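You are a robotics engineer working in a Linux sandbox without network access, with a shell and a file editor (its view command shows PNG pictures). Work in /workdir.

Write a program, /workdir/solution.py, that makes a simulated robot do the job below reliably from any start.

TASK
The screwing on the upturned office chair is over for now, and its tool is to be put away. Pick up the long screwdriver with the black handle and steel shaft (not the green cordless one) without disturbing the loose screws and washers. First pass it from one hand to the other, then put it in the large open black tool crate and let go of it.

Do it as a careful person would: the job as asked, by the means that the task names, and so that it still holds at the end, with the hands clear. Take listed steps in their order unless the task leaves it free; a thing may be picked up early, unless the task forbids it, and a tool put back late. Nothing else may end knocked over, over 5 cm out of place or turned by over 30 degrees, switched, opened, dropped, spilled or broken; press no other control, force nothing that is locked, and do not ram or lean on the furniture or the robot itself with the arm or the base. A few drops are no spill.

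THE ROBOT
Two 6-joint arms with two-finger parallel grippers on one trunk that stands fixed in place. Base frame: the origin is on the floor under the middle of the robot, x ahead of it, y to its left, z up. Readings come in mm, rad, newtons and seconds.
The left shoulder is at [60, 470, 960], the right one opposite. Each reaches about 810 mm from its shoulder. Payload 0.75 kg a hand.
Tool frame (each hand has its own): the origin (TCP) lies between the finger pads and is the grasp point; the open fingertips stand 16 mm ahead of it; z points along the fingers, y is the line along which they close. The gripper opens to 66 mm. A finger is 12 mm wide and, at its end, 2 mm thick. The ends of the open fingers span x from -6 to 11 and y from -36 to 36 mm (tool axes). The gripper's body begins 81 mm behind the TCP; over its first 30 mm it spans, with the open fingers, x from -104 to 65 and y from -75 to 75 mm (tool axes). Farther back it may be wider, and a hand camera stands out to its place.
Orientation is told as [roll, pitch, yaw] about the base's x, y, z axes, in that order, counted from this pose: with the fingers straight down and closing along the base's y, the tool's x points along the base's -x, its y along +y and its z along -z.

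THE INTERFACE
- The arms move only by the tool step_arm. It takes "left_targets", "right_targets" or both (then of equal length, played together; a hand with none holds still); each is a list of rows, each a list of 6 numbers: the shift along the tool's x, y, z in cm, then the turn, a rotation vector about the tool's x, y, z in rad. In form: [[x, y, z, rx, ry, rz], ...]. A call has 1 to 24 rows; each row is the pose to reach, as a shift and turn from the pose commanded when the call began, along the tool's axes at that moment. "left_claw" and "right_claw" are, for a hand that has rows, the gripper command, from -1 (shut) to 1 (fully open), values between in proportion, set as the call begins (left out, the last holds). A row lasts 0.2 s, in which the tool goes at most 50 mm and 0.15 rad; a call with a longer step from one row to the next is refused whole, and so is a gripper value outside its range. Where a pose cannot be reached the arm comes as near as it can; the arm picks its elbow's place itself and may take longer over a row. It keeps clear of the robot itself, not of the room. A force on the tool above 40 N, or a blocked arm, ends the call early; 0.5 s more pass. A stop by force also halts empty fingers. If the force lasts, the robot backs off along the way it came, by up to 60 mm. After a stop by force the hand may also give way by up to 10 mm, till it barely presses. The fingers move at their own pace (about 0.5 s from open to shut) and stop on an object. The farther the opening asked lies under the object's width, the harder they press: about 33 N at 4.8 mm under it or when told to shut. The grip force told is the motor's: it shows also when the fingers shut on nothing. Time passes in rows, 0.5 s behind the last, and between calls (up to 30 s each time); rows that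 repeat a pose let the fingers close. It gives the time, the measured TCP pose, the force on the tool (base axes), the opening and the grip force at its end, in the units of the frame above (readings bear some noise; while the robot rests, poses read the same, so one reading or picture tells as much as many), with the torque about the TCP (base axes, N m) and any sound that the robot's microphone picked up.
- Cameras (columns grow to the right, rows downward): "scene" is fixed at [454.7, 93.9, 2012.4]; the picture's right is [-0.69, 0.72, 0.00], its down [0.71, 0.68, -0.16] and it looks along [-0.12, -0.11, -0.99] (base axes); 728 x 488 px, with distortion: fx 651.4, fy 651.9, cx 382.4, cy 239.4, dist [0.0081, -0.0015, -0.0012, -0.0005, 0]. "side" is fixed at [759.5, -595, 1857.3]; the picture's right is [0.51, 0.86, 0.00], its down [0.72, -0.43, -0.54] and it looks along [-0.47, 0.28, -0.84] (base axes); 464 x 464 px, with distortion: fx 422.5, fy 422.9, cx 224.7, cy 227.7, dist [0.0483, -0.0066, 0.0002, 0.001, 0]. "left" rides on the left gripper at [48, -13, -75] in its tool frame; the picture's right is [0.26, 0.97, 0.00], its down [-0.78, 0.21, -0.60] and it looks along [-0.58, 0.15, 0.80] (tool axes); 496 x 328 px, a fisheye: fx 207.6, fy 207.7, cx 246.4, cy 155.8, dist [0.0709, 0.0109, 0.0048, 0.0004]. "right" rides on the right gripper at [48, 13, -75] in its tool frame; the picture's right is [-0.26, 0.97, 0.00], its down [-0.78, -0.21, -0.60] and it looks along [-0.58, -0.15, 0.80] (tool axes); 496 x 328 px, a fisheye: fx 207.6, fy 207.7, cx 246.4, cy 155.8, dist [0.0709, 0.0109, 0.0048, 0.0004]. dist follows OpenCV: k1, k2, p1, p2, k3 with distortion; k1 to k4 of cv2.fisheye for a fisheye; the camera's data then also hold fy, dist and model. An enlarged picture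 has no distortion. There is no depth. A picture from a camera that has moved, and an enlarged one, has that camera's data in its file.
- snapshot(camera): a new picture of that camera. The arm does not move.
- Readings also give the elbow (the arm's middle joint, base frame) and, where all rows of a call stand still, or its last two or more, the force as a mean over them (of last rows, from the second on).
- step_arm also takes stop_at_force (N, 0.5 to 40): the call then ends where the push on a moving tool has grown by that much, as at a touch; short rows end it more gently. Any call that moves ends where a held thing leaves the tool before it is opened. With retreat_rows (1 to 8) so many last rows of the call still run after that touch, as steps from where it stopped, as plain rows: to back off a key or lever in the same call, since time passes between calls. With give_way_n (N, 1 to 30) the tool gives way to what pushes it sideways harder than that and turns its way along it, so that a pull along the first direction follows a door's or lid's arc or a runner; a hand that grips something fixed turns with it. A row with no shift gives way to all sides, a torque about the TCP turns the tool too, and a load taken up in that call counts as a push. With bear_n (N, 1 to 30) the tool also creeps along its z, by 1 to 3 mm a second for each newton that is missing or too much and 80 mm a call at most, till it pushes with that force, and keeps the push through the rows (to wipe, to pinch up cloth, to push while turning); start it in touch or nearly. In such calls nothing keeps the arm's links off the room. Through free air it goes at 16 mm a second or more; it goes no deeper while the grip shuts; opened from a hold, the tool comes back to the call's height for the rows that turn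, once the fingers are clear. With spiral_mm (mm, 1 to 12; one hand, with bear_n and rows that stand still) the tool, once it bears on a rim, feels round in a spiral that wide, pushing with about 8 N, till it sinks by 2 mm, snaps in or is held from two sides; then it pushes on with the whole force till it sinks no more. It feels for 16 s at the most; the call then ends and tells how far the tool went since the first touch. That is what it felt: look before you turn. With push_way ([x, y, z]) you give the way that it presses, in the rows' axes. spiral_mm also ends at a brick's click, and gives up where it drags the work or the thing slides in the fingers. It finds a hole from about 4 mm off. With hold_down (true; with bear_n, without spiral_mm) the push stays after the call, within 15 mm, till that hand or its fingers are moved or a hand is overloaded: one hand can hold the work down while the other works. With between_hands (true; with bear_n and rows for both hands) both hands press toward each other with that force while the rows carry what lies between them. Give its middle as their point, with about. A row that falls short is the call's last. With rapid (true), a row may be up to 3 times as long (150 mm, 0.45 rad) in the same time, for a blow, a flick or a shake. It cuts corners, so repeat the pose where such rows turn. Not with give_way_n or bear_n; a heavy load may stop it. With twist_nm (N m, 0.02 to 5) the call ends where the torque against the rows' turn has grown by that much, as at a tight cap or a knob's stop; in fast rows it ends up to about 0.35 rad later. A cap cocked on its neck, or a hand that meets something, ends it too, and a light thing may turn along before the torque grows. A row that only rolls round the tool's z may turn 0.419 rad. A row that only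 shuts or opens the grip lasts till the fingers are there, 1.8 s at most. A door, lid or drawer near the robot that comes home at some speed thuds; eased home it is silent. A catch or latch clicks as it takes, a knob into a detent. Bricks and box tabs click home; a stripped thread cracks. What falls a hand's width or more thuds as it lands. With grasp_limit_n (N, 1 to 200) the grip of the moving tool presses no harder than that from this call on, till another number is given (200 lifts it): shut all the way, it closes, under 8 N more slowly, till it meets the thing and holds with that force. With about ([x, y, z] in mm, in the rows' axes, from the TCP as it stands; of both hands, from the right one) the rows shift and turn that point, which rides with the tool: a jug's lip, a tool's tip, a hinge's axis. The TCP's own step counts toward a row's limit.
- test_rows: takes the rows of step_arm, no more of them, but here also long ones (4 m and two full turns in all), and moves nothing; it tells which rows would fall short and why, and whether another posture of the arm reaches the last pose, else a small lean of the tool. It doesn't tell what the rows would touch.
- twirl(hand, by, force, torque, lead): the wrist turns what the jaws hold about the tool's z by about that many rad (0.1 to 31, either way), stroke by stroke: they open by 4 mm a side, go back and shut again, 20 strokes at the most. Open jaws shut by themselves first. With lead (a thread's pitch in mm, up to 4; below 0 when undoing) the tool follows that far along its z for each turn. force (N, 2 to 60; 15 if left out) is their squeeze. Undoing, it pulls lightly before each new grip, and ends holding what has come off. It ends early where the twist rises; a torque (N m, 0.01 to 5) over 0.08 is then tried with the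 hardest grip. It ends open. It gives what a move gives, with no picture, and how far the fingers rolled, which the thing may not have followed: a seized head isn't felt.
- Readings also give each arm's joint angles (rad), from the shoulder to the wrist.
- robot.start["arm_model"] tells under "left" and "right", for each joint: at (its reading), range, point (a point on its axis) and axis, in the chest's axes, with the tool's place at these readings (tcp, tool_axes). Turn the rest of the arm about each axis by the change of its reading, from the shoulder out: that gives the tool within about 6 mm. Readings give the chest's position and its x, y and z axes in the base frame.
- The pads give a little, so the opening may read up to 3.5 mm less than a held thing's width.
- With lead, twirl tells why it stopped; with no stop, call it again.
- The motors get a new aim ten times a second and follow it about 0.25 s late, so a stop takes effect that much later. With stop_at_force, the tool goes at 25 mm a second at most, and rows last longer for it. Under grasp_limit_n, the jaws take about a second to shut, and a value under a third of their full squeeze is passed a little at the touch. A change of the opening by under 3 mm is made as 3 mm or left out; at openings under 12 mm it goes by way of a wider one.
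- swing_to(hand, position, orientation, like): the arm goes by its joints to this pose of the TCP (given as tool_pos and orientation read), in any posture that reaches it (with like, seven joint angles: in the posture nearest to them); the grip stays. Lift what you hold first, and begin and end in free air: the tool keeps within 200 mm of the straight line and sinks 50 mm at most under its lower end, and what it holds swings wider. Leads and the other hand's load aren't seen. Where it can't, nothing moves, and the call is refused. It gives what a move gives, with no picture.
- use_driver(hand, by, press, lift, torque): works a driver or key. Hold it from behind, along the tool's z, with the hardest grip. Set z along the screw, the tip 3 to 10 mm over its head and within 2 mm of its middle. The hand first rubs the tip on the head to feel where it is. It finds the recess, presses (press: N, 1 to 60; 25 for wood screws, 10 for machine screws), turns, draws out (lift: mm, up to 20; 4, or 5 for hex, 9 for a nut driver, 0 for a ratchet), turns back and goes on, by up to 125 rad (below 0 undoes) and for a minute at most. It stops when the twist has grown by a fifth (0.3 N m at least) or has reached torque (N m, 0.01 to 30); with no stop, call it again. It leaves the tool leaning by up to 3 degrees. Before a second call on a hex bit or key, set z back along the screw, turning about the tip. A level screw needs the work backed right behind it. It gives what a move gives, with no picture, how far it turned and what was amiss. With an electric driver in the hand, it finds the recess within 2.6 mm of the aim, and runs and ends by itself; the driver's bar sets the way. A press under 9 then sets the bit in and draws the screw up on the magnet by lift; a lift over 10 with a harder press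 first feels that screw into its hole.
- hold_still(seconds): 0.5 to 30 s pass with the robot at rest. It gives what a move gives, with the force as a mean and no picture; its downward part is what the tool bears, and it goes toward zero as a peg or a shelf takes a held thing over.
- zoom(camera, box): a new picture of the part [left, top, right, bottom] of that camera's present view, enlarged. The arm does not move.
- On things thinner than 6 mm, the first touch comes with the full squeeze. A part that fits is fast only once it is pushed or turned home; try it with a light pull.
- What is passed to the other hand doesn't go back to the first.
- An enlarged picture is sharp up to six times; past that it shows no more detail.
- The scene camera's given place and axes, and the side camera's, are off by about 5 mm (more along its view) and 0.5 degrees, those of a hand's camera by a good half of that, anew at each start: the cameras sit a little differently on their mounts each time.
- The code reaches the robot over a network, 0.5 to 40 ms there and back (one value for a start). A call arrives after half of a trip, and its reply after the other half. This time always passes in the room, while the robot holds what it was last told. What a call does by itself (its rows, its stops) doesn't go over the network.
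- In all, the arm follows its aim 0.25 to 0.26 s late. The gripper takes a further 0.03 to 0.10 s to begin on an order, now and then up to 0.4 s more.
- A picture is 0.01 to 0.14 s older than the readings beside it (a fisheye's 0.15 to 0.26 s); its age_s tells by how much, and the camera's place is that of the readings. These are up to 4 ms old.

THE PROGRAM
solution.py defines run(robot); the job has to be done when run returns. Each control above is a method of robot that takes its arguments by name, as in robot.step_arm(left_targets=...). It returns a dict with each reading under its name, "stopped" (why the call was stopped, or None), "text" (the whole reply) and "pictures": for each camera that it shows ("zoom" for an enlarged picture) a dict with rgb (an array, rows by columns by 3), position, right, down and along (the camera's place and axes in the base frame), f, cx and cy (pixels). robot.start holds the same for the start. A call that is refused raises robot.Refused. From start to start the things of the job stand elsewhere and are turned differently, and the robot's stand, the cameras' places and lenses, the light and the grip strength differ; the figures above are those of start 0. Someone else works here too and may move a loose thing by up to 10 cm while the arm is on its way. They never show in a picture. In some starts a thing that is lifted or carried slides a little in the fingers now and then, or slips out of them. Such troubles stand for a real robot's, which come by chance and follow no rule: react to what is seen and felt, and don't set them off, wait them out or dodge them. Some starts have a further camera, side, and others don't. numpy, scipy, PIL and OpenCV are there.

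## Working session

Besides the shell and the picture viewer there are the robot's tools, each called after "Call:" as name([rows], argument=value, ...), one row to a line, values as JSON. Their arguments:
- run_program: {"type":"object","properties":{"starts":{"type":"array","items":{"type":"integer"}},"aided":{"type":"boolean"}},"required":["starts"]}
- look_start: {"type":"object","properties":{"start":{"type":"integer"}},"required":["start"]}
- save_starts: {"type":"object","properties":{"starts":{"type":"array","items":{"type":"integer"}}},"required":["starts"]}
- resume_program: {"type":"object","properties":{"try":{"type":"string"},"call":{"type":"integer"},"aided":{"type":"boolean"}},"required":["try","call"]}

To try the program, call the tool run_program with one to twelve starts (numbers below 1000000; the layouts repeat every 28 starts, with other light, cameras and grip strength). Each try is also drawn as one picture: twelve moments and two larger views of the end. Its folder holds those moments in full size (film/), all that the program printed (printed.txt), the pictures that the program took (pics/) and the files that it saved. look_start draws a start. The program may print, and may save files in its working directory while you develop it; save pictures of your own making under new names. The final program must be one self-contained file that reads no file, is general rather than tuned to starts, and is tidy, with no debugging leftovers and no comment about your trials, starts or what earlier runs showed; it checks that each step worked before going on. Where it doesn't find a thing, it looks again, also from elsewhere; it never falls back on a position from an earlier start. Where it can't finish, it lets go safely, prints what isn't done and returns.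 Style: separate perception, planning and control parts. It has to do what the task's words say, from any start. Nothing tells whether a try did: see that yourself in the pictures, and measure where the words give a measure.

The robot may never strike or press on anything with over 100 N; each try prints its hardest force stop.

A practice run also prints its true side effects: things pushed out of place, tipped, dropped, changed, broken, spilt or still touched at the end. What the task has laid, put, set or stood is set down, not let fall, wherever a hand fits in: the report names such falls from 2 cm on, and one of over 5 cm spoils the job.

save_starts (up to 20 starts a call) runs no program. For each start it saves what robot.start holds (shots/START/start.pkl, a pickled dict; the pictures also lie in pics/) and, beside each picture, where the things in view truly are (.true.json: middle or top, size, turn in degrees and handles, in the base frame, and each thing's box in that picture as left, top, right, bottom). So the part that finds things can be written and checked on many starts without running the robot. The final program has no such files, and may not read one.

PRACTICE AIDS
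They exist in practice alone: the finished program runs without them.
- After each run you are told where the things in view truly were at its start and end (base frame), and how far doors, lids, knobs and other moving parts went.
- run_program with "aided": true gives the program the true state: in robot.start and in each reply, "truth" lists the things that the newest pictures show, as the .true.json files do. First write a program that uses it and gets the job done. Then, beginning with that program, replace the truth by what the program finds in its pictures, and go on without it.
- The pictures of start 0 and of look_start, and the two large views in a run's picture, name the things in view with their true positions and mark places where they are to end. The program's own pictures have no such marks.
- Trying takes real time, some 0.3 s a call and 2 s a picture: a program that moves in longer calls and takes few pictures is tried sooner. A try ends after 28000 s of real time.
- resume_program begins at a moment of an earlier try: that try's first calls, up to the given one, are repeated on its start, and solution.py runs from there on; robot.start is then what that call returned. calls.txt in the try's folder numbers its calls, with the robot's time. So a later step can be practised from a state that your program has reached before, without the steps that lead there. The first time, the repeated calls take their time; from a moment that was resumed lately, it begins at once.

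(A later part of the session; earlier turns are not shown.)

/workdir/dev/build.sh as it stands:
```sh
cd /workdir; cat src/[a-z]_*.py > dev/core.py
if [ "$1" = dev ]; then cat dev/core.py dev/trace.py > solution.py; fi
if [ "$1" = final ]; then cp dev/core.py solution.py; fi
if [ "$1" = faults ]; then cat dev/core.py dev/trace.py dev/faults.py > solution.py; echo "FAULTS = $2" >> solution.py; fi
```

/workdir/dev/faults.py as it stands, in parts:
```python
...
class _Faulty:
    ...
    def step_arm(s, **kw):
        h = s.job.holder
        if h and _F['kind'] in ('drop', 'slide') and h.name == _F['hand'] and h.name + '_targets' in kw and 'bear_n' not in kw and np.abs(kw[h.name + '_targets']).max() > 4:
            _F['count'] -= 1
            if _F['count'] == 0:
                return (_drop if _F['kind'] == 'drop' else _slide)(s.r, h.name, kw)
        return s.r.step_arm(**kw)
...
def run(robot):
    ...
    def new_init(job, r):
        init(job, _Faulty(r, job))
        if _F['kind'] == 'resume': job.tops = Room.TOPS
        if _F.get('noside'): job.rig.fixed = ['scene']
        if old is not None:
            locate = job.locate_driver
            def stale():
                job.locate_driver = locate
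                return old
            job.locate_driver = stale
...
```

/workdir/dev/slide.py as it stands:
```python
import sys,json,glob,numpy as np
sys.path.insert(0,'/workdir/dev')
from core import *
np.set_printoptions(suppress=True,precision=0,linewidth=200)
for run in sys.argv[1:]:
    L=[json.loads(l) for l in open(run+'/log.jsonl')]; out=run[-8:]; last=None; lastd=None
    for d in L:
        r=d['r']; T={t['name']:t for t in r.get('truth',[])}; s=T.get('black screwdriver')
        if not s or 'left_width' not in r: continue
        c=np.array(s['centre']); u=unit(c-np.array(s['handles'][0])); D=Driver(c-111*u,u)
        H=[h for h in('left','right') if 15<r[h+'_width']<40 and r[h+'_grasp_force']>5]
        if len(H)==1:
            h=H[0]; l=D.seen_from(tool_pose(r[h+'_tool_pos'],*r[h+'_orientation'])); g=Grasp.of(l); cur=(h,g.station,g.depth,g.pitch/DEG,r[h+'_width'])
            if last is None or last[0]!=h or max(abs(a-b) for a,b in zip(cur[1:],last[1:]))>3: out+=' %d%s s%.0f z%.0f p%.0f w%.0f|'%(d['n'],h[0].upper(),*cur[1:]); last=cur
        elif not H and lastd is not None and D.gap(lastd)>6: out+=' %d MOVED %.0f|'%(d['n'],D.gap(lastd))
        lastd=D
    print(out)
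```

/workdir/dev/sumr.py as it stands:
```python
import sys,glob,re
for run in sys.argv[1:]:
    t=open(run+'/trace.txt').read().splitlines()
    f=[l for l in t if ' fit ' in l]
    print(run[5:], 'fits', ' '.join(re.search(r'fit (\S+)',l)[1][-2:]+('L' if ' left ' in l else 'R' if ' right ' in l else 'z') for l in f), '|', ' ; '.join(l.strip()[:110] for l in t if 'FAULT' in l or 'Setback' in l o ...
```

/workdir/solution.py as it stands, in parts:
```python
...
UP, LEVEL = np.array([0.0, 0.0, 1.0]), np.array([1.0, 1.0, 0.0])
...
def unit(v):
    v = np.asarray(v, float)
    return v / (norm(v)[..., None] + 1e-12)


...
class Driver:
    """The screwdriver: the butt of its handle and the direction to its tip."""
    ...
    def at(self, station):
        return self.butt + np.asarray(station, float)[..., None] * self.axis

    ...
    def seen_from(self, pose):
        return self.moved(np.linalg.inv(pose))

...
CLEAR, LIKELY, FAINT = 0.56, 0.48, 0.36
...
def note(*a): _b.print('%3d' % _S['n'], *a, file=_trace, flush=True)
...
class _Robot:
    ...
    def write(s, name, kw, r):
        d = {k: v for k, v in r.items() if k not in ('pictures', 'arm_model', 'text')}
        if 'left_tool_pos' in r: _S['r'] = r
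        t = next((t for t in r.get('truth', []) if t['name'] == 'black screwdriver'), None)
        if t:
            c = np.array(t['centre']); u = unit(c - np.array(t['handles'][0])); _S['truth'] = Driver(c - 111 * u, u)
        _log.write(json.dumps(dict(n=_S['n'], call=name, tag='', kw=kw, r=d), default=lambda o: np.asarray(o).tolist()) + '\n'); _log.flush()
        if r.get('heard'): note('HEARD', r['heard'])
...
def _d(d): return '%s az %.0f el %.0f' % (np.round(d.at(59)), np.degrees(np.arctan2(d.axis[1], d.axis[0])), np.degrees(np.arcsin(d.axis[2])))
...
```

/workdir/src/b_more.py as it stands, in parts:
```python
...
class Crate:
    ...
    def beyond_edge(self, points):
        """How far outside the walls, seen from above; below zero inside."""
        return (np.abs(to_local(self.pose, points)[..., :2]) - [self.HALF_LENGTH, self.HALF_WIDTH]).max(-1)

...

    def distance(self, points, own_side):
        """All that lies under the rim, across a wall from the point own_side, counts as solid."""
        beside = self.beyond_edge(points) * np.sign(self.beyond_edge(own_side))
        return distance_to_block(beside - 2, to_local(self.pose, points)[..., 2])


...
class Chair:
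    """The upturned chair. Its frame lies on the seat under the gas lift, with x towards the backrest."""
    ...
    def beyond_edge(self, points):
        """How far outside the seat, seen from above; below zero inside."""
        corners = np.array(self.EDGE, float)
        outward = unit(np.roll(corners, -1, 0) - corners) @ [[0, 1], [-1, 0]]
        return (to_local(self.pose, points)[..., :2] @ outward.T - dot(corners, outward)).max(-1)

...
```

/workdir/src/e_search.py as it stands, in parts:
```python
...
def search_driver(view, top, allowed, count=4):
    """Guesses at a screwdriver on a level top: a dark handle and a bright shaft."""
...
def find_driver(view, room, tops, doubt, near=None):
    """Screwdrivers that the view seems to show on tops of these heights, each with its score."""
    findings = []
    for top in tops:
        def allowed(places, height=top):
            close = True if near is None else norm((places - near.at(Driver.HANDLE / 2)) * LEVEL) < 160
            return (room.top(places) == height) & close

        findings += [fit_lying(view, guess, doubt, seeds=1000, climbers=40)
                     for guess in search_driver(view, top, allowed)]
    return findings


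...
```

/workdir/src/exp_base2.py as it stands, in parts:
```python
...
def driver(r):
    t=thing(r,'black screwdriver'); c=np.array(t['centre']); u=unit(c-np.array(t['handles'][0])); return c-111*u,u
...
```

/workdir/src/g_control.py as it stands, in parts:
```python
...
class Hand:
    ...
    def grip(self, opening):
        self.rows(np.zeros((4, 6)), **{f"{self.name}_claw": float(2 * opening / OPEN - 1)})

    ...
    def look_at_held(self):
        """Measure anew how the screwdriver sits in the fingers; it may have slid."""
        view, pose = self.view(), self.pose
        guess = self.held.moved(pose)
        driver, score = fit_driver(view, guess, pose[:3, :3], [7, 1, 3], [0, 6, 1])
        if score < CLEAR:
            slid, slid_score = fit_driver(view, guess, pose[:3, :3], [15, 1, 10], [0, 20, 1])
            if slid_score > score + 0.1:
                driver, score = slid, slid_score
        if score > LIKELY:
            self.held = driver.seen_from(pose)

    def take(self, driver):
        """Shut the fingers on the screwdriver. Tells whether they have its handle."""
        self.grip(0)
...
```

Call:
run_program(starts=[39,40,41,42], aided=true)

```text
start 39: the program ran to its end; ended at 140 s after 67 calls; force stops 0; side effects: none; picture: runs/017_start39/film.png
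truly, at the start (base frame, mm): black screwdriver middle [643.0, -320.0, 838.0], turned -147.0 degrees; open tool crate middle [334.0, 99.0, 800.0], turned 79.0 degrees; castor middle [597.0, -4.0, 1269.0], turned -90.0 degrees; wheels of the front left castor middle [597.0, -6.0, 1282.0], turned to -0.0 degrees (shut 0.0, open 360.0); cross-head screw middle [708.0, -10.0, 815.0], turned -90.0 degrees; long cross-head screw middle [656.0, -158.0, 829.0], turned -37.0 degrees; right bench drawer middle [385.0, -71.0, 623.0], slid to 0.0 (shut 0.0, open 330.0); cross-head screw middle [654.0, -181.0, 829.0], turned -62.0 degrees
truly, at the end (base frame, mm): black screwdriver middle [330.0, 117.0, 769.0], turned 179.0 degrees; open tool crate middle [334.0, 99.0, 800.0], turned 79.0 degrees; cross-head screw middle [513.0, 450.0, 758.0], turned -82.0 degrees; scrap of clear wrapping film middle [566.0, -375.0, 830.0], its own corners [[546.0, -338.0, 825.0], [536.0, -406.0, 825.0], [585.0, -409.0, 825.0], [594.0, -351.0, 825.0]], 87% lying open; cross-head screw middle [513.0, 492.0, 758.0], turned -114.0 degrees; cross-head screw middle [518.0, 474.0, 758.0], turned -126.0 degrees; cross-head screw middle [524.0, 424.0, 758.0], turned 174.0 degrees; red screw tray middle [530.0, 460.0, 762.0], turned -90.0 degrees; cross-head screw middle [542.0, 468.0, 758.0], turned 140.0 degrees; cross-head screw middle [551.0, 427.0, 758.0], turned -54.0 degrees; washer middle [518.0, 579.0, 755.0], turned -90.0 degrees; castor middle [546.0, -365.0, 1268.0], turned -90.0 degrees; washer middle [513.0, 606.0, 755.0], turned -90.0 degrees; wheels of the front right castor middle [546.0, -367.0, 1282.0], turned to 0.0 degrees (shut 0.0, open 360.0); washer middle [508.0, 627.0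, 755.0], turned -90.0 degrees; cross-head screw middle [615.0, -415.0, 815.0], turned -90.0 degrees
truly, parts that move: wheels of the front left castor turns from 0 (shut) to 360 (open) degrees: -0 at the start, -0 to -0 on the way, 0 at the end; right bench drawer slides from 0 (shut) to 330 (open) mm: 0 at the start, 0 to 0 on the way, 0 at the end; wheels of the front right castor turns from 0 (shut) to 360 (open) degrees: -0 at the start, -0 to -0 on the way, 0 at the end; tilt tension knob turns from 0 (shut) to 1080 (open) degrees: 360 at the start, 360 to 360 on the way, 360 at the end; front right plate thread slides from 0 (shut) to 0 (open) mm: -0 at the start, -0 to -0 on the way, -0 at the end; tilt housing turns from 0 (shut) to 14 (open) degrees: -0 at the start, -0 to -0 on the way, -0 at the end; front left plate thread slides from 0 (shut) to 0 (open) mm: -0 at the start, -0 to -0 on the way, -0 at the end; left front armrest thread slides from 0 (shut) to 0 (open) mm: -0 at the start, -0 to -0 on the way, -0 at the end
FAULT {'kind': 'slide', 'armed': False, 'hand': 'right', 'count': 1, 'n': 1}
Done: the screwdriver was passed to the other hand and lies in the crate.

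start 40: the program ran to its end; ended at 162 s after 82 calls; force stops 0; side effects: none; picture: runs/017_start40/film.png
truly, at the start (base frame, mm): black screwdriver middle [693.0, -370.0, 838.0], turned -147.0 degrees; open tool crate middle [370.0, 76.0, 800.0], turned -84.0 degrees; castor middle [647.0, -54.0, 1269.0], turned -90.0 degrees; wheels of the front left castor middle [647.0, -56.0, 1282.0], turned to -0.0 degrees (shut 0.0, open 360.0)
truly, at the end (base frame, mm): black screwdriver middle [379.0, 70.0, 769.0], turned 15.0 degrees; open tool crate middle [370.0, 76.0, 800.0], turned -84.0 degrees; cross-head screw middle [563.0, 442.0, 758.0], turned -114.0 degrees; cross-head screw middle [563.0, 400.0, 758.0], turned -82.0 degrees; cross-head screw middle [568.0, 424.0, 758.0], turned -126.0 degrees; scrap of clear wrapping film middle [616.0, -425.0, 830.0], its own corners [[596.0, -388.0, 825.0], [586.0, -456.0, 825.0], [635.0, -459.0, 825.0], [644.0, -400.0, 825.0]], 87% lying open; cross-head screw middle [573.0, 375.0, 758.0], turned 174.0 degrees; red screw tray middle [580.0, 410.0, 762.0], turned -90.0 degrees; cross-head screw middle [592.0, 419.0, 758.0], turned 140.0 degrees; castor middle [596.0, -415.0, 1268.0], turned -90.0 degrees; cross-head screw middle [601.0, 377.0, 758.0], turned -54.0 degrees; wheels of the front right castor middle [596.0, -417.0, 1282.0], turned to -0.0 degrees (shut 0.0, open 360.0); blue washer tray middle [580.0, 570.0, 762.0], turned -90.0 degrees; left bench drawer middle [435.0, 496.0, 623.0], slid to 0.0 (shut 0.0, open 330.0); cross-head screw middle [665.0, -465.0, 815.0], turned -90.0 degrees
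truly, parts that move: wheels of the front left castor turns from 0 (shut) to 360 (open) degrees: -0 at the start, -0 to -0 on the way, -0 at the end; wheels of the front right castor turns from 0 (shut) to 360 (open) degrees: -0 at the start, -0 to -0 on the way, -0 at the end; left bench drawer slides from 0 (shut) to 330 (open) mm: 0 at the start, 0 to 0 on the way, 0 at the end; tilt tension knob turns from 0 (shut) to 1080 (open) degrees: 360 at the start, 360 to 360 on the way, 360 at the end; front right plate thread slides from 0 (shut) to 0 (open) mm: -0 at the start, -0 to -0 on the way, -0 at the end; tilt housing turns from 0 (shut) to 14 (open) degrees: -0 at the start, -0 to -0 on the way, -0 at the end; front left plate thread slides from 0 (shut) to 0 (open) mm: -0 at the start, -0 to -0 on the way, -0 at the end; right bench drawer slides from 0 (shut) to 330 (open) mm: 0 at the start, 0 to 0 on the way, 0 at the end
FAULT {'kind': 'slide', 'armed': False, 'hand': 'left', 'count': 2, 'n': 1}
Setback: the screwdriver did not come to rest on the crate's floor.
Done: the screwdriver was passed to the other hand and lies in the crate.

start 41: the program ran to its end; ended at 140 s after 70 calls; force stops 0; side effects: none; picture: runs/017_start41/film.png
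truly, at the start (base frame, mm): black screwdriver middle [693.0, -320.0, 838.0], turned -147.0 degrees; open tool crate middle [337.0, 209.0, 800.0], turned 90.0 degrees; castor middle [647.0, -4.0, 1269.0], turned -90.0 degrees; wheels of the front left castor middle [647.0, -6.0, 1282.0], turned to -0.0 degrees (shut 0.0, open 360.0)
truly, at the end (base frame, mm): black screwdriver middle [311.0, 192.0, 769.0], turned 1.0 degrees; open tool crate middle [337.0, 209.0, 800.0], turned 90.0 degrees; cross-head screw middle [563.0, 450.0, 758.0], turned -82.0 degrees; cross-head screw middle [563.0, 492.0, 758.0], turned -114.0 degrees; cross-head screw middle [568.0, 474.0, 758.0], turned -126.0 degrees; cross-head screw middle [573.0, 425.0, 758.0], turned 174.0 degrees; scrap of clear wrapping film middle [616.0, -375.0, 830.0], its own corners [[596.0, -338.0, 825.0], [586.0, -406.0, 825.0], [635.0, -409.0, 825.0], [644.0, -350.0, 825.0]], 87% lying open; red screw tray middle [580.0, 460.0, 762.0], turned -90.0 degrees; cross-head screw middle [592.0, 469.0, 758.0], turned 140.0 degrees; washer middle [568.0, 580.0, 755.0], turned -90.0 degrees; cross-head screw middle [601.0, 427.0, 758.0], turned -54.0 degrees; washer middle [563.0, 606.0, 755.0], turned -90.0 degrees; washer middle [558.0, 627.0, 755.0], turned -90.0 degrees; castor middle [596.0, -365.0, 1268.0], turned -90.0 degrees; wheels of the front right castor middle [596.0, -367.0, 1282.0], turned to -0.0 degrees (shut 0.0, open 360.0); washer middle [592.0, 578.0, 755.0], turned -90.0 degrees
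truly, parts that move: wheels of the front left castor turns from 0 (shut) to 360 (open) degrees: -0 at the start, -0 to -0 on the way, -0 at the end; wheels of the front right castor turns from 0 (shut) to 360 (open) degrees: -0 at the start, -0 to -0 on the way, -0 at the end; tilt tension knob turns from 0 (shut) to 1080 (open) degrees: 360 at the start, 360 to 360 on the way, 360 at the end; tilt housing turns from 0 (shut) to 14 (open) degrees: -0 at the start, -0 to -0 on the way, -0 at the end; front left plate thread slides from 0 (shut) to 0 (open) mm: -0 at the start, -0 to -0 on the way, -0 at the end; front right plate thread slides from 0 (shut) to 0 (open) mm: -0 at the start, -0 to -0 on the way, -0 at the end; right bench drawer slides from 0 (shut) to 330 (open) mm: 0 at the start, 0 to 0 on the way, 0 at the end; left bench drawer slides from 0 (shut) to 330 (open) mm: 0 at the start, 0 to 0 on the way, 0 at the end
FAULT {'kind': 'slide', 'armed': False, 'hand': 'right', 'count': 1, 'n': 1}
Done: the screwdriver was passed to the other hand and lies in the crate.

start 42: the program ran to its end; ended at 134 s after 66 calls; force stops 0; side effects: none; picture: runs/017_start42/film.png
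truly, at the start (base frame, mm): black screwdriver middle [693.0, -320.0, 838.0], turned -147.0 degrees; open tool crate middle [321.0, 29.0, 800.0], turned -91.0 degrees; castor middle [596.0, -365.0, 1269.0], turned -90.0 degrees; wheels of the front right castor middle [596.0, -367.0, 1282.0], turned to -0.0 degrees (shut 0.0, open 360.0); scrap of clear wrapping film middle [616.0, -375.0, 830.0], its own corners [[596.0, -338.0, 825.0], [586.0, -406.0, 825.0], [635.0, -409.0, 825.0], [644.0, -350.0, 825.0]], 87% lying open; castor middle [647.0, -4.0, 1269.0], turned -90.0 degrees; wheels of the front left castor middle [647.0, -6.0, 1282.0], turned to -0.0 degrees (shut 0.0, open 360.0); cross-head screw middle [704.0, -181.0, 829.0], turned -62.0 degrees; long cross-head screw middle [706.0, -158.0, 829.0], turned -37.0 degrees; cross-head screw middle [715.0, -187.0, 829.0], turned -77.0 degrees; washer middle [719.0, -199.0, 826.0], turned -90.0 degrees
truly, at the end (base frame, mm): black screwdriver middle [321.0, 30.0, 767.0], turned -179.0 degrees; open tool crate middle [321.0, 29.0, 800.0], turned -91.0 degrees; cross-head screw middle [563.0, 450.0, 758.0], turned -82.0 degrees; cross-head screw middle [563.0, 492.0, 758.0], turned -114.0 degrees; cross-head screw middle [568.0, 474.0, 758.0], turned -126.0 degrees; cross-head screw middle [573.0, 425.0, 758.0], turned 174.0 degrees; scrap of clear wrapping film middle [616.0, -375.0, 830.0], its own corners [[596.0, -338.0, 825.0], [586.0, -406.0, 825.0], [635.0, -409.0, 825.0], [644.0, -350.0, 825.0]], 87% lying open; red screw tray middle [580.0, 460.0, 762.0], turned -90.0 degrees; cross-head screw middle [592.0, 469.0, 758.0], turned 140.0 degrees; washer middle [568.0, 580.0, 755.0], turned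 -90.0 degrees; cross-head screw middle [601.0, 427.0, 758.0], turned -54.0 degrees; washer middle [563.0, 606.0, 755.0], turned -90.0 degrees; washer middle [558.0, 627.0, 755.0], turned -90.0 degrees; castor middle [596.0, -365.0, 1268.0], turned -90.0 degrees; wheels of the front right castor middle [596.0, -367.0, 1282.0], turned to -0.0 degrees (shut 0.0, open 360.0); washer middle [592.0, 578.0, 755.0], turned -90.0 degrees
truly, parts that move: wheels of the front right castor turns from 0 (shut) to 360 (open) degrees: -0 at the start, -0 to -0 on the way, -0 at the end; wheels of the front left castor turns from 0 (shut) to 360 (open) degrees: -0 at the start, -0 to -0 on the way, -0 at the end; left bench drawer slides from 0 (shut) to 330 (open) mm: 0 at the start, 0 to 0 on the way, 0 at the end; tilt tension knob turns from 0 (shut) to 1080 (open) degrees: 360 at the start, 360 to 360 on the way, 360 at the end; front right plate thread slides from 0 (shut) to 0 (open) mm: -0 at the start, -0 to -0 on the way, -0 at the end; tilt housing turns from 0 (shut) to 14 (open) degrees: -0 at the start, -0 to -0 on the way, -0 at the end; front left plate thread slides from 0 (shut) to 0 (open) mm: -0 at the start, -0 to -0 on the way, -0 at the end; left front armrest thread slides from 0 (shut) to 0 (open) mm: -0 at the start, -0 to -0 on the way, -0 at the end
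FAULT {'kind': 'slide', 'armed': False, 'hand': 'right', 'count': 1, 'n': 1}
Done: the screwdriver was passed to the other hand and lies in the crate.
```

```bash
cd /workdir && python dev/slide.py runs/017_*; python dev/sumr.py runs/017_* | cut -c1-300; grep -n "done pass_over" runs/017_start40/trace.txt; sed -n '/done pass_over/,$p' runs/017_start40/trace.txt | cut -c1-190
```

```text
_start39 23R s35 z2 p-2 w33| 25 MOVED 51| 26R s35 z0 p-15 w33| 30R s28 z-2 p-13 w33| 42L s82 z-1 p3 w22| 48L s92 z-1 p-1 w22| 61 MOVED 8|
_start40 20R s34 z5 p-2 w33| 25R s28 z2 p1 w33| 37L s73 z-0 p4 w23| 43L s82 z2 p4 w23| 44L s83 z5 p4 w23| 49 MOVED 93| 50 MOVED 47| 51L s85 z3 p43 w23| 52L s83 z5 p26 w22| 71L s83 z7 p23 w22| 76 MOVED 10| 77 MOVED 7|
_start41 21R s28 z8 p-2 w32| 23 MOVED 20| 24R s31 z20 p-7 w30| 25R s30 z20 p-10 w30| 29R s17 z14 p-10 w30| 43L s96 z22 p-2 w23| 49L s85 z18 p-2 w23| 50L s80 z12 p-4 w23| 57L s79 z13 p2 w22| 64 MOVED 8|
_start42 20R s26 z7 p2 w33| 22 MOVED 66| 23R s25 z6 p-17 w32| 27R s32 z8 p-20 w31| 39L s89 z12 p-1 w22| 45L s81 z10 p4 w22| 54L s81 z10 p8 w22| 60 MOVED 9|
017_start39 fits 76z 78R 78R 70R 65R 61R 60R 59R 50L 52L 56L 57R 57L 48L 48L 73L | 0 PRINT FAULT {'kind': 'slide', 'armed': False, 'hand': 'right', 'count': 1, 'n': 1} ; 26 FAULT slide 33.4 1.9 [ 600. -281.  880.] az -57 el -17
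017_start40 fits 75z 80R 79R 72R 67R 64R 76R 68R 53L 52L 54L 58R 55L 55L 73L 63L 60L 79L | 0 PRINT FAULT {'kind': 'slide', 'armed': False, 'hand': 'left', 'count': 2, 'n': 1} ; 51 FAULT slide 23.7 2.4 [369. 132. 868.] az -82 el 39 ; 57 PRINT Setback: the screwdriver did not come to rest on the crate
017_start41 fits 86z 74R 73R 69R 67R 62R 63R 56R 61L 52L 56L 58L 63L 54L 53L 61L 83L | 0 PRINT FAULT {'kind': 'slide', 'armed': False, 'hand': 'right', 'count': 1, 'n': 1} ; 24 FAULT slide 31.4 2.9 [ 654. -281.  850.] az -55 el -7
017_start42 fits 75z 72R 72R 68R 67R 65R 63R 60R 49L 57L 65L 70L 67L 59L 74L | 0 PRINT FAULT {'kind': 'slide', 'armed': False, 'hand': 'right', 'count': 1, 'n': 1} ; 23 FAULT slide 33.0 2.0 [ 649. -290.  883.] az -53 el -20
46: 39 ==== done pass_over time 81.6
 39 ==== done pass_over time 81.6
 40    fit 0.55 [337. -12. 949.] az -2 el 1 left s86 y0.7 z8.0 yaw 1 pitch 1 | moved 4 | true [349.  -7. 958.] az 1 el 0
 40    fit 0.55 [337. -13. 949.] az -1 el 2 left s85 y0.8 z9.0 yaw 1 pitch 2 | moved 5 | true [349.  -7. 958.] az 1 el 0
 42    Crate 0.90 [370.3  71.3] 96
 42    plan_laying [367.5  96.1 774.8] cost 3
 44 left to [368.  96. 930.] err [ 2.1 -2.7  1.2] 1deg F [ 2. -2.  1.] w 23.2 
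 46    Crate 0.96 [369.8  71.1] 97
 47    fit 0.73 [365. 120. 925.] az -83 el -2 left s86 y-0.9 z6.9 yaw 1 pitch 1 | moved 2 | true [363. 117. 925.] az -81 el 2
 48    wire 0.33 [14.4 -4.5 -9.1] [-3.  -0.9 -2.4]
 48    plan_laying [375.1 112.3 765.1] cost 3
 51 FAULT slide 23.7 2.4 [369. 132. 868.] az -82 el 39
 51 left to [375. 112. 885.] err [-0.8 -0.7  3.2] 1deg F [ 3. -3.  5.] w 22.7 
 52 left to [375. 112. 795.] err [ 0.9 -2.2  5.3] 1deg F [ 3. -5.  8.] w 22.2 
 56 left to [376. 110. 805.] err [-1.1  1.4 -7.9] 0deg F [-1.  1.  0.] w 22.2 
 57 left to [375. 112. 895.] err [ -3.9   4.9 -20.1] 3deg F [-1. -1. -5.] w 22.2 
 57 PRINT Setback: the screwdriver did not come to rest on the crate's floor.
 58    fit 0.63 [368. 144. 863.] az -84 el 11 left s85 y-0.3 z6.8 yaw 1 pitch 18 | moved 39 | true [366. 140. 863.] az -83 el 18
 60    Crate 0.92 [370.3  70.6] 97
 60    plan_laying [367.6  93.9 773.2] cost 3
 61 left to [371. 117. 930.] err [ 0.4 -0.4 -0.1] 0deg F [-0. -0. -4.] w 22.2 
 62 left to [368.  94. 930.] err [ 2.3 -0.7 23.2] 2deg F [-16.  23.  -1.] w 22.2 
 63 left to [368.  94. 930.] err [ 1.3 -0.5  3.3] 1deg F [ 3. -3.  5.] w 22.2 
 65    Crate 0.94 [369.8  70.9] 97
 66    fit 0.60 [365. 123. 923.] az -82 el -4 left s85 y0.1 z12.4 yaw 1 pitch 16 | moved 10 | true [362. 120. 924.] az -83 el 5
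 67    wire 0.34 [-2.3 -5.6 -8.5] [-2.7 -3.3 -0.8]
 67    plan_laying [376.9  96.  771.6] cost 3
 68 left to [377.  96. 892.] err [-2.  -1.4 -0.1] 0deg F [ 2. -4.  5.] w 22.2 
 69 left to [377.  96. 802.] err [ 0.8 -0.4  0. ] 0deg F [ 3. -4.  5.] w 22.2 
 75 left to [378.  95. 785.] err [-0.5  0.8 -8.1] 0deg F [ 1. -1.  1.] w 22.2 
 76 left grip 40 -> 40.3 0.1 F [-7. 10.  3.]
 77 left to [377.  96. 902.] err [ -1.8   3.3 -20.1] 3deg F [ 4. -6. -7.] w 40.3 
 77 ==== done lay_down time 151.0
 78 left grip 66 -> 65.9 0.0 F [ 10. -16.  -4.]
 79    fit 0.79 [379. 127. 770.] az -84 el -10 left s40 y8.2 z118.5 yaw 1 pitch 13 | moved 12 | true [373. 122. 771.] az -83 el -3
 80 left to [376.  99. 930.] err [ 0.1 -0.7 -2.6] 0deg F [-0.  0. -8.] w 65.9 
 82 left to [ 270.  440. 1010.] err [-0.5  1.2  0.9] 0deg F [13. -3.  4.] w 65.9 
 82 PRINT Done: the screwdriver was passed to the other hand and lies in the crate.
```

```bash
cd /workdir && python - <<'EOF'
p='src/b_more.py'; s=open(p).read()
s=s.replace('''    def distance(self, points, own_side):
        """All that lies under the rim''','''    def leaning(self, flat):
        """If a screwdriver that lay flat would cross a wall: a list of it with its shaft on the rim."""
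        points, foot = flat.at(np.arange(Driver.WAIST, Driver.LENGTH, 2)), flat.at(Driver.REST_HEIGHT)
        across = points[self.beyond_edge(points) * self.beyond_edge(foot) < 0]
        if foot[2] > Chair.HEIGHT or not len(across):
            return []
        axis = unit(across[0] * LEVEL + (self.HEIGHT + 3) * UP - foot)
        return [Driver(foot - Driver.REST_HEIGHT * axis, axis)]

    def distance(self, points, own_side):
        """All that lies under the rim''')
open(p,'w').write(s)
p='src/e_search.py'; s=open(p).read()
s=s.replace('''                     for guess in search_driver(view, top, allowed)]''','''                     for flat in search_driver(view, top, allowed) for guess in [flat, *room.crate.leaning(flat)]]''')
open(p,'w').write(s)
p='src/g_control.py'; s=open(p).read()
s=s.replace('''        if score > LIKELY:
            self.held = driver.seen_from(pose)
''','''        if score > LIKELY:
            self.held = driver.seen_from(pose)
        else:
            self.grip(0)  # The fingers shut if they are empty.
''')
open(p,'w').write(s)
p='dev/faults.py'; s=open(p).read()
s=s.replace('''        if old is not None:
''','''        if _F['kind'] == 'atpass':
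            reach = job.reach_for
            def drop_then(taker, giver, grasp):
                job.reach_for = reach
                robot.step_arm(**{giver.name + '_targets': [[0] * 6] * 4, giver.name + '_claw': 1})
                robot.step_arm(**{giver.name + '_targets': [[0, 0, -2, 0, 0, 0], [0, 0, -4, 0, 0, 0]] + [[0, 0, -5, 0, 0, 0]] * 4})
                job.rig.readings = robot.step_arm(**{giver.name + '_targets': [[0] * 6] * 4, giver.name + '_claw': -1})
                robot.snapshot(camera='scene'); note('FAULT now', _d(_S['truth']))
                return reach(taker, giver, grasp)
            job.reach_for = drop_then
        if old is not None:
''')
open(p,'w').write(s)
EOF
sh dev/build.sh faults "[dict(kind='atpass')]"; python -c "import ast;ast.parse(open('/workdir/solution.py').read())"
```

```text
(no output)
```

Call:
run_program(starts=[59,67,70], aided=true)

```text
start 59: the program ran to its end; ended at 217 s after 99 calls; force stops 0; side effects: none; picture: runs/018_start59/film.png
truly, at the start (base frame, mm): black screwdriver middle [593.0, -320.0, 838.0], turned -147.0 degrees; open tool crate middle [303.0, 84.0, 800.0], turned 90.0 degrees; castor middle [496.0, -365.0, 1269.0], turned -90.0 degrees; wheels of the front right castor middle [496.0, -367.0, 1282.0], turned to -0.0 degrees (shut 0.0, open 360.0); scrap of clear wrapping film middle [516.0, -375.0, 830.0], its own corners [[496.0, -338.0, 825.0], [486.0, -407.0, 825.0], [535.0, -409.0, 825.0], [544.0, -351.0, 825.0]], 87% lying open; castor middle [547.0, -4.0, 1269.0], turned -90.0 degrees; wheels of the front left castor middle [547.0, -6.0, 1282.0], turned to -0.0 degrees (shut 0.0, open 360.0); cross-head screw middle [604.0, -181.0, 829.0],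 turned -62.0 degrees; washer middle [619.0, -199.0, 826.0], turned -90.0 degrees; cross-head screw middle [615.0, -187.0, 829.0], turned -78.0 degrees; tilt tension knob middle [690.0, -197.0, 911.0], turned to 360.0 degrees (shut 0.0, open 1080.0); long cross-head screw middle [606.0, -158.0, 829.0], turned -37.0 degrees; gas lift middle [770.0, -203.0, 992.0], turned -90.0 degrees; gas lift sleeve middle [770.0, -203.0, 1136.0], turned to 0.0 degrees (shut 0.0, open 360.0); tilt housing middle [732.0, -203.0, 856.0], turned to -0.0 degrees (shut 0.0, open 14.0); five-star base middle [786.0, -217.0, 1209.0], turned -90.0 degrees
truly, at the end (base frame, mm): black screwdriver middle [305.0, 32.0, 767.0], turned 0.0 degrees; open tool crate middle [304.0, 78.0, 800.0], turned 89.0 degrees; scrap of clear wrapping film middle [516.0, -375.0, 830.0], its own corners [[496.0, -338.0, 825.0], [486.0, -407.0, 825.0], [535.0, -409.0, 825.0], [544.0, -351.0, 825.0]], 87% lying open; cross-head screw middle [463.0, 450.0, 758.0], turned -82.0 degrees; cross-head screw middle [463.0, 492.0, 758.0], turned -114.0 degrees; cross-head screw middle [468.0, 474.0, 758.0], turned -126.0 degrees; cross-head screw middle [474.0, 424.0, 758.0], turned 174.0 degrees; red screw tray middle [480.0, 460.0, 762.0], turned -90.0 degrees; cross-head screw middle [492.0, 468.0, 758.0], turned 140.0 degrees; cross-head screw middle [501.0, 427.0, 758.0], turned -54.0 degrees; castor middle [496.0, -365.0, 1268.0], turned -90.0 degrees; wheels of the front right castor middle [496.0, -367.0, 1282.0], turned to -0.0 degrees (shut 0.0, open 360.0); washer middle [458.0, 627.0, 755.0], turned -90.0 degrees; blue washer tray middle [480.0, 620.0, 762.0], turned -90.0 degrees; washer middle [464.0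, 649.0, 755.0], turned -90.0 degrees; screw-in key middle [590.0, 532.0, 791.0], slid to -0.0 (shut 0.0, open 3.0)
truly, parts that move: wheels of the front right castor turns from 0 (shut) to 360 (open) degrees: -0 at the start, -0 to -0 on the way, -0 at the end; wheels of the front left castor turns from 0 (shut) to 360 (open) degrees: -0 at the start, -0 to -0 on the way, -0 at the end; tilt tension knob turns from 0 (shut) to 1080 (open) degrees: 360 at the start, 360 to 360 on the way, 360 at the end; gas lift sleeve turns from 0 (shut) to 360 (open) degrees: 0 at the start, 0 to 0 on the way, 0 at the end; tilt housing turns from 0 (shut) to 14 (open) degrees: -0 at the start, -0 to -0 on the way, -0 at the end; front right plate thread slides from 0 (shut) to 0 (open) mm: -0 at the start, -0 to -0 on the way, -0 at the end; front left plate thread slides from 0 (shut) to 0 (open) mm: -0 at the start, -0 to -0 on the way, -0 at the end; left front armrest thread slides from 0 (shut) to 0 (open) mm: -0 at the start, -0 to -0 on the way, -0 at the end
FAULT {'kind': 'atpass', 'armed': False}
Setback: the screwdriver slipped out of the right hand.
Done: the screwdriver was passed to the other hand and lies in the crate.

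start 67: the program ran to its end; ended at 206 s after 96 calls; force stops 0; side effects: none; picture: runs/018_start67/film.png
truly, at the start (base frame, mm): black screwdriver middle [643.0, -320.0, 838.0], turned -147.0 degrees; open tool crate middle [334.0, 99.0, 800.0], turned 79.0 degrees; castor middle [597.0, -4.0, 1269.0], turned -90.0 degrees; wheels of the front left castor middle [597.0, -6.0, 1282.0], turned to -0.0 degrees (shut 0.0, open 360.0); cross-head screw middle [708.0, -10.0, 815.0], turned -90.0 degrees; right bench drawer middle [385.0, -71.0, 623.0], slid to 0.0 (shut 0.0, open 330.0)
truly, at the end (base frame, mm): black screwdriver middle [325.0, 43.0, 767.0], turned -11.0 degrees; open tool crate middle [335.0, 99.0, 800.0], turned 79.0 degrees; cross-head screw middle [513.0, 450.0, 758.0], turned -82.0 degrees; scrap of clear wrapping film middle [566.0, -375.0, 830.0], its own corners [[546.0, -338.0, 825.0], [536.0, -407.0, 825.0], [585.0, -409.0, 825.0], [594.0, -351.0, 825.0]], 87% lying open; cross-head screw middle [513.0, 492.0, 758.0], turned -114.0 degrees; cross-head screw middle [518.0, 474.0, 758.0], turned -126.0 degrees; cross-head screw middle [524.0, 424.0, 758.0], turned 174.0 degrees; red screw tray middle [530.0, 460.0, 762.0], turned -90.0 degrees; cross-head screw middle [542.0, 468.0, 758.0], turned 140.0 degrees; cross-head screw middle [551.0, 427.0, 758.0], turned -54.0 degrees; washer middle [518.0, 579.0, 755.0], turned -90.0 degrees; castor middle [546.0, -365.0, 1268.0], turned -90.0 degrees; washer middle [513.0, 606.0, 755.0], turned -90.0 degrees; wheels of the front right castor middle [546.0, -367.0, 1282.0], turned to 0.0 degrees (shut 0.0, open 360.0); washer middle [508.0, 627.0, 755.0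], turned -90.0 degrees; cross-head screw middle [615.0, -415.0, 815.0], turned -90.0 degrees
truly, parts that move: wheels of the front left castor turns from 0 (shut) to 360 (open) degrees: -0 at the start, -0 to -0 on the way, 0 at the end; right bench drawer slides from 0 (shut) to 330 (open) mm: 0 at the start, 0 to 0 on the way, 0 at the end; wheels of the front right castor turns from 0 (shut) to 360 (open) degrees: -0 at the start, -0 to -0 on the way, 0 at the end; front right castor socket turns from 0 (shut) to 360 (open) degrees: 0 at the start, 0 to 0 on the way, 0 at the end; tilt tension knob turns from 0 (shut) to 1080 (open) degrees: 360 at the start, 360 to 360 on the way, 360 at the end; front right plate thread slides from 0 (shut) to 0 (open) mm: -0 at the start, -0 to -0 on the way, -0 at the end; tilt housing turns from 0 (shut) to 14 (open) degrees: -0 at the start, -0 to -0 on the way, -0 at the end; front left plate thread slides from 0 (shut) to 0 (open) mm: -0 at the start, -0 to -0 on the way, -0 at the end
FAULT {'kind': 'atpass', 'armed': False}
Setback: the screwdriver slipped out of the right hand.
Done: the screwdriver was passed to the other hand and lies in the crate.

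start 70: the program ran to its end; ended at 259 s after 122 calls; force stops 1, the hardest at 40 N; side effects: none; picture: runs/018_start70/film.png
truly, at the start (base frame, mm): black screwdriver middle [693.0, -320.0, 838.0], turned -147.0 degrees; open tool crate middle [321.0, 29.0, 800.0], turned -91.0 degrees; castor middle [647.0, -4.0, 1269.0], turned -90.0 degrees; wheels of the front left castor middle [647.0, -6.0, 1282.0], turned to -0.0 degrees (shut 0.0, open 360.0)
truly, at the end (base frame, mm): black screwdriver middle [328.0, 49.0, 767.0], turned -180.0 degrees; open tool crate middle [321.0, 29.0, 800.0], turned -91.0 degrees; cross-head screw middle [563.0, 450.0, 758.0], turned -82.0 degrees; cross-head screw middle [563.0, 492.0, 758.0], turned -114.0 degrees; scrap of clear wrapping film middle [616.0, -375.0, 830.0], its own corners [[596.0, -338.0, 825.0], [586.0, -406.0, 825.0], [635.0, -409.0, 825.0], [644.0, -351.0, 825.0]], 87% lying open; cross-head screw middle [568.0, 474.0, 758.0], turned -126.0 degrees; cross-head screw middle [574.0, 424.0, 758.0], turned 174.0 degrees; red screw tray middle [580.0, 460.0, 762.0], turned -90.0 degrees; cross-head screw middle [592.0, 468.0, 758.0], turned 140.0 degrees; cross-head screw middle [601.0, 427.0, 758.0], turned -54.0 degrees; castor middle [596.0, -365.0, 1268.0], turned -90.0 degrees; wheels of the front right castor middle [596.0, -367.0, 1282.0], turned to -0.0 degrees (shut 0.0, open 360.0); left bench drawer middle [435.0, 546.0, 623.0], slid to 0.0 (shut 0.0, open 330.0); blue washer tray middle [580.0, 620.0, 762.0], turned -90.0 degrees; cross-head screw middle [665.0, -415.0, 815.0], turned -90.0 degrees
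truly, parts that move: wheels of the front left castor turns from 0 (shut) to 360 (open) degrees: -0 at the start, -0 to -0 on the way, -0 at the end; wheels of the front right castor turns from 0 (shut) to 360 (open) degrees: -0 at the start, -0 to -0 on the way, -0 at the end; left bench drawer slides from 0 (shut) to 330 (open) mm: 0 at the start, 0 to 0 on the way, 0 at the end; front right plate thread slides from 0 (shut) to 0 (open) mm: -0 at the start, -0 to -0 on the way, -0 at the end; tilt tension knob turns from 0 (shut) to 1080 (open) degrees: 360 at the start, 360 to 360 on the way, 360 at the end; tilt housing turns from 0 (shut) to 14 (open) degrees: -0 at the start, -0 to -0 on the way, -0 at the end; front left plate thread slides from 0 (shut) to 0 (open) mm: -0 at the start, -0 to -0 on the way, -0 at the end; right bench drawer slides from 0 (shut) to 330 (open) mm: 0 at the start, 0 to 0 on the way, 0 at the end
FAULT {'kind': 'atpass', 'armed': False}
Setback: the fingers did not get round the handle.
Setback: the screwdriver slipped out of the right hand.
Done: the screwdriver was passed to the other hand and lies in the crate.
```

```bash
cd /workdir && sed -n '1,/done pick_up/p' runs/018_start70/trace.txt | cut -c1-200; grep -h "FAULT now" runs/018_*/trace.txt
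```

```text
  0 PRINT FAULT {'kind': 'atpass', 'armed': False}
  1 right to [ 270. -440. 1010.] err [-0.6 -0.6  1.9] 1deg F [ 2. -2.  7.] w 65.9 
  2 left to [ 270.  440. 1010.] err [ 0.2  0.6 -1.5] 1deg F [12. -3.  4.] w 65.9 
  4    Chair 0.66 [ 861.1 -207.3] 0
  4    Crate 1.04 [315.2  28. ] 89
  4 ==== done survey time 8.9
  5    found 0.54 [ 673. -273.  842.] az -64 el -2 | 0.38 [ 833. -463.  841.] az -95 el -2 | 0.36 [ 568. -321.  840.] az 92 el -2
  6    fit 0.87 [ 656. -279.  844.] az -57 el -1  | moved 24 | true [ 664. -277.  840.] az -57 el -2
  6    plan_pick -1 [ 656. -279.  840.] az -57 el -2 s33 f1 roll -16 pitch 0 depth 10.7 open 65 cost 5
  6    plan_pick 1 [ 656. -279.  840.] az -57 el -2 s24 f1 roll -4 pitch -30 depth 8.0 open 64 cost 153
  7 right grip 66 -> 65.9 0.0 F [-0.  0.  1.]
  7    plan_pick -1 [ 656. -279.  840.] az -57 el -2 s33 f1 roll -16 pitch 0 depth 10.7 open 65 cost 5
  8 right to [ 623. -274.  928.] err [-0.8 -1.8 -4.6] 1deg F [-27. -10.  -4.] w 65.9 
  9    fit 0.73 [ 665. -279.  833.] az -56 el -3 right s30 y9.0 z94.6 yaw 0 pitch -1 | moved 14 | true [ 664. -277.  840.] az -57 el -2
  9    plan_pick -1 [ 665. -279.  840.] az -56 el -2 s33 f1 roll -16 pitch 0 depth 10.7 open 65 cost 6
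 10 right grip 65 -> 65.9 0.1 F [-24.  -8.  -4.]
 11 right to [ 639. -269.  891.] err [-1.   1.3 -0.4] 1deg F [-28.  -9.  -2.] w 65.9 
 12    fit 0.74 [ 665. -279.  834.] az -56 el -3 right s31 y1.2 z56.8 yaw 1 pitch -0 | moved 2 | true [ 664. -277.  840.] az -57 el -2
 13 right to [ 643. -266.  875.] err [0.8 0.2 2.1] 0deg F [-7. -1.  3.] w 65.9 
 14    fit 0.71 [ 666. -280.  833.] az -56 el -3 right s33 y-1.8 z43.6 yaw -0 pitch -0 | moved 2 | true [ 664. -277.  840.] az -57 el -2
 15 right to [ 646. -263.  858.] err [ 1.2 -1.3 -3. ] 0deg F [-30.  -9.  -2.] w 65.9 
 16    fit 0.65 [ 666. -280.  832.] az -57 el -0 right s34 y0.7 z24.8 yaw 0 pitch 3 | moved 8 | true [ 664. -277.  840.] az -57 el -2
 17 right to [ 650. -259.  842.] err [ 0.9 -2.2  7.9] 0deg F [-5. -2. 10.] w 65.9 
 18 right to [ 650. -259.  842.] err [ 0.9 -1.9  7.7] 1deg F [11.  0. 20.] w 65.9 
 19 right to [ 650. -259.  842.] err [ 0.6 -1.8  8. ] 1deg F [-11.  -4.  -0.] w 65.9 stopped in row 5 (right hand): the force on the tool passed 
 20    fit 0.63 [ 667. -281.  832.] az -57 el -1 right s33 y-2.0 z17.9 yaw -0 pitch -1 | moved 3 | true [ 664. -277.  840.] az -57 el -2
 21 right to [ 632. -275.  921.] err [ -0.6   0.6 -15.9] 1deg F [22.  7. -2.] w 65.9 
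 21 PRINT Setback: the fingers did not get round the handle.
 22 right to [ 632. -274.  930.] err [-1.8 -0.4 -3.1] 0deg F [-1. -0. -8.] w 65.9 
 23 right to [ 270. -440. 1010.] err [0.3 1.  7. ] 3deg F [11.  3.  3.] w 65.9 
 24    found 0.55 [ 672. -274.  838.] az -64 el -1 | 0.38 [ 833. -462.  843.] az -95 el -1 | 0.35 [ 568. -322.  839.] az 92 el -3
 25    fit 0.86 [ 656. -280.  838.] az -57 el 0  | moved 24 | true [ 665. -276.  840.] az -57 el -2
 25    plan_pick -1 [ 656. -280.  840.] az -57 el -2 s33 f1 roll -16 pitch 0 depth 10.7 open 65 cost 5
 25    plan_pick 1 [ 656. -280.  840.] az -57 el -2 s24 f1 roll -4 pitch -30 depth 8.0 open 64 cost 153
 26 right grip 66 -> 65.9 0.0 F [8. 3. 2.]
 26    plan_pick -1 [ 656. -280.  840.] az -57 el -2 s33 f1 roll -16 pitch 0 depth 10.7 open 65 cost 5
 27 right to [ 623. -274.  928.] err [-3.7 -0.9  0.4] 1deg F [-27.  -8.  -4.] w 65.9 
 28    fit 0.72 [ 665. -278.  833.] az -57 el -3 right s28 y9.9 z100.0 yaw -0 pitch -1 | moved 13 | true [ 665. -276.  840.] az -57 el -2
 28    plan_pick -1 [ 665. -278.  840.] az -57 el -2 s33 f1 roll -16 pitch 0 depth 10.7 open 65 cost 6
 29 right grip 65 -> 65.9 0.1 F [-21.  -8.  -3.]
 30 right to [ 638. -268.  891.] err [-0.9  2.  -0.6] 0deg F [-26.  -7.  -1.] w 65.9 
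 31    fit 0.72 [ 666. -280.  834.] az -56 el -4 right s29 y0.6 z56.6 yaw 0 pitch -1 | moved 2 | true [ 665. -276.  840.] az -57 el -2
 32 right to [ 643. -266.  875.] err [-0.3 -0.6  1. ] 0deg F [-25.  -8.   0.] w 65.9 
 33    fit 0.74 [ 666. -280.  835.] az -56 el -4 right s33 y0.9 z41.4 yaw 0 pitch -0 | moved 1 | true [ 665. -276.  840.] az -57 el -2
 34 right to [ 647. -263.  860.] err [ 1.1 -1.2 -0.6] 0deg F [-26.  -8.   0.] w 65.9 
 35    fit 0.68 [ 666. -280.  834.] az -56 el -3 right s35 y-0.2 z24.6 yaw -0 pitch 0 | moved 1 | true [ 665. -276.  840.] az -57 el -2
 36 right to [ 650. -260.  846.] err [ 2.1 -0.4  4.5] 0deg F [-32. -10.   3.] w 65.9 
 37 right to [ 650. -260.  846.] err [ 2.2 -0.5  4.2] 1deg F [19.  4. 14.] w 65.9 
 38 right to [ 650. -260.  846.] err [ 2.  -0.6  4.4] 1deg F [-5. -4. 10.] w 65.9 
 39    fit 0.63 [ 666. -280.  835.] az -56 el -4 right s34 y-2.3 z13.5 yaw 0 pitch -1 | moved 1 | true [ 665. -276.  840.] az -57 el -2
 40 right grip 0 -> 32.1 32.5 F [ 5. -0.  9.]
 41 right to [ 634. -277.  924.] err [ -3.3   1.8 -32.6] 3deg F [19.  6. -5.] w 32.1 
 42 right to [ 634. -277.  924.] err [-1.4 -0.1 -0.8] 1deg F [ 2.  2. -9.] w 32.1 
 42 ==== done pick_up time 85.8
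 33 FAULT now [339.  26. 771.] az -65 el -3
 33 FAULT now [325.  -4. 788.] az -58 el 25
 51 FAULT now [402.   5. 771.] az -106 el -3
```

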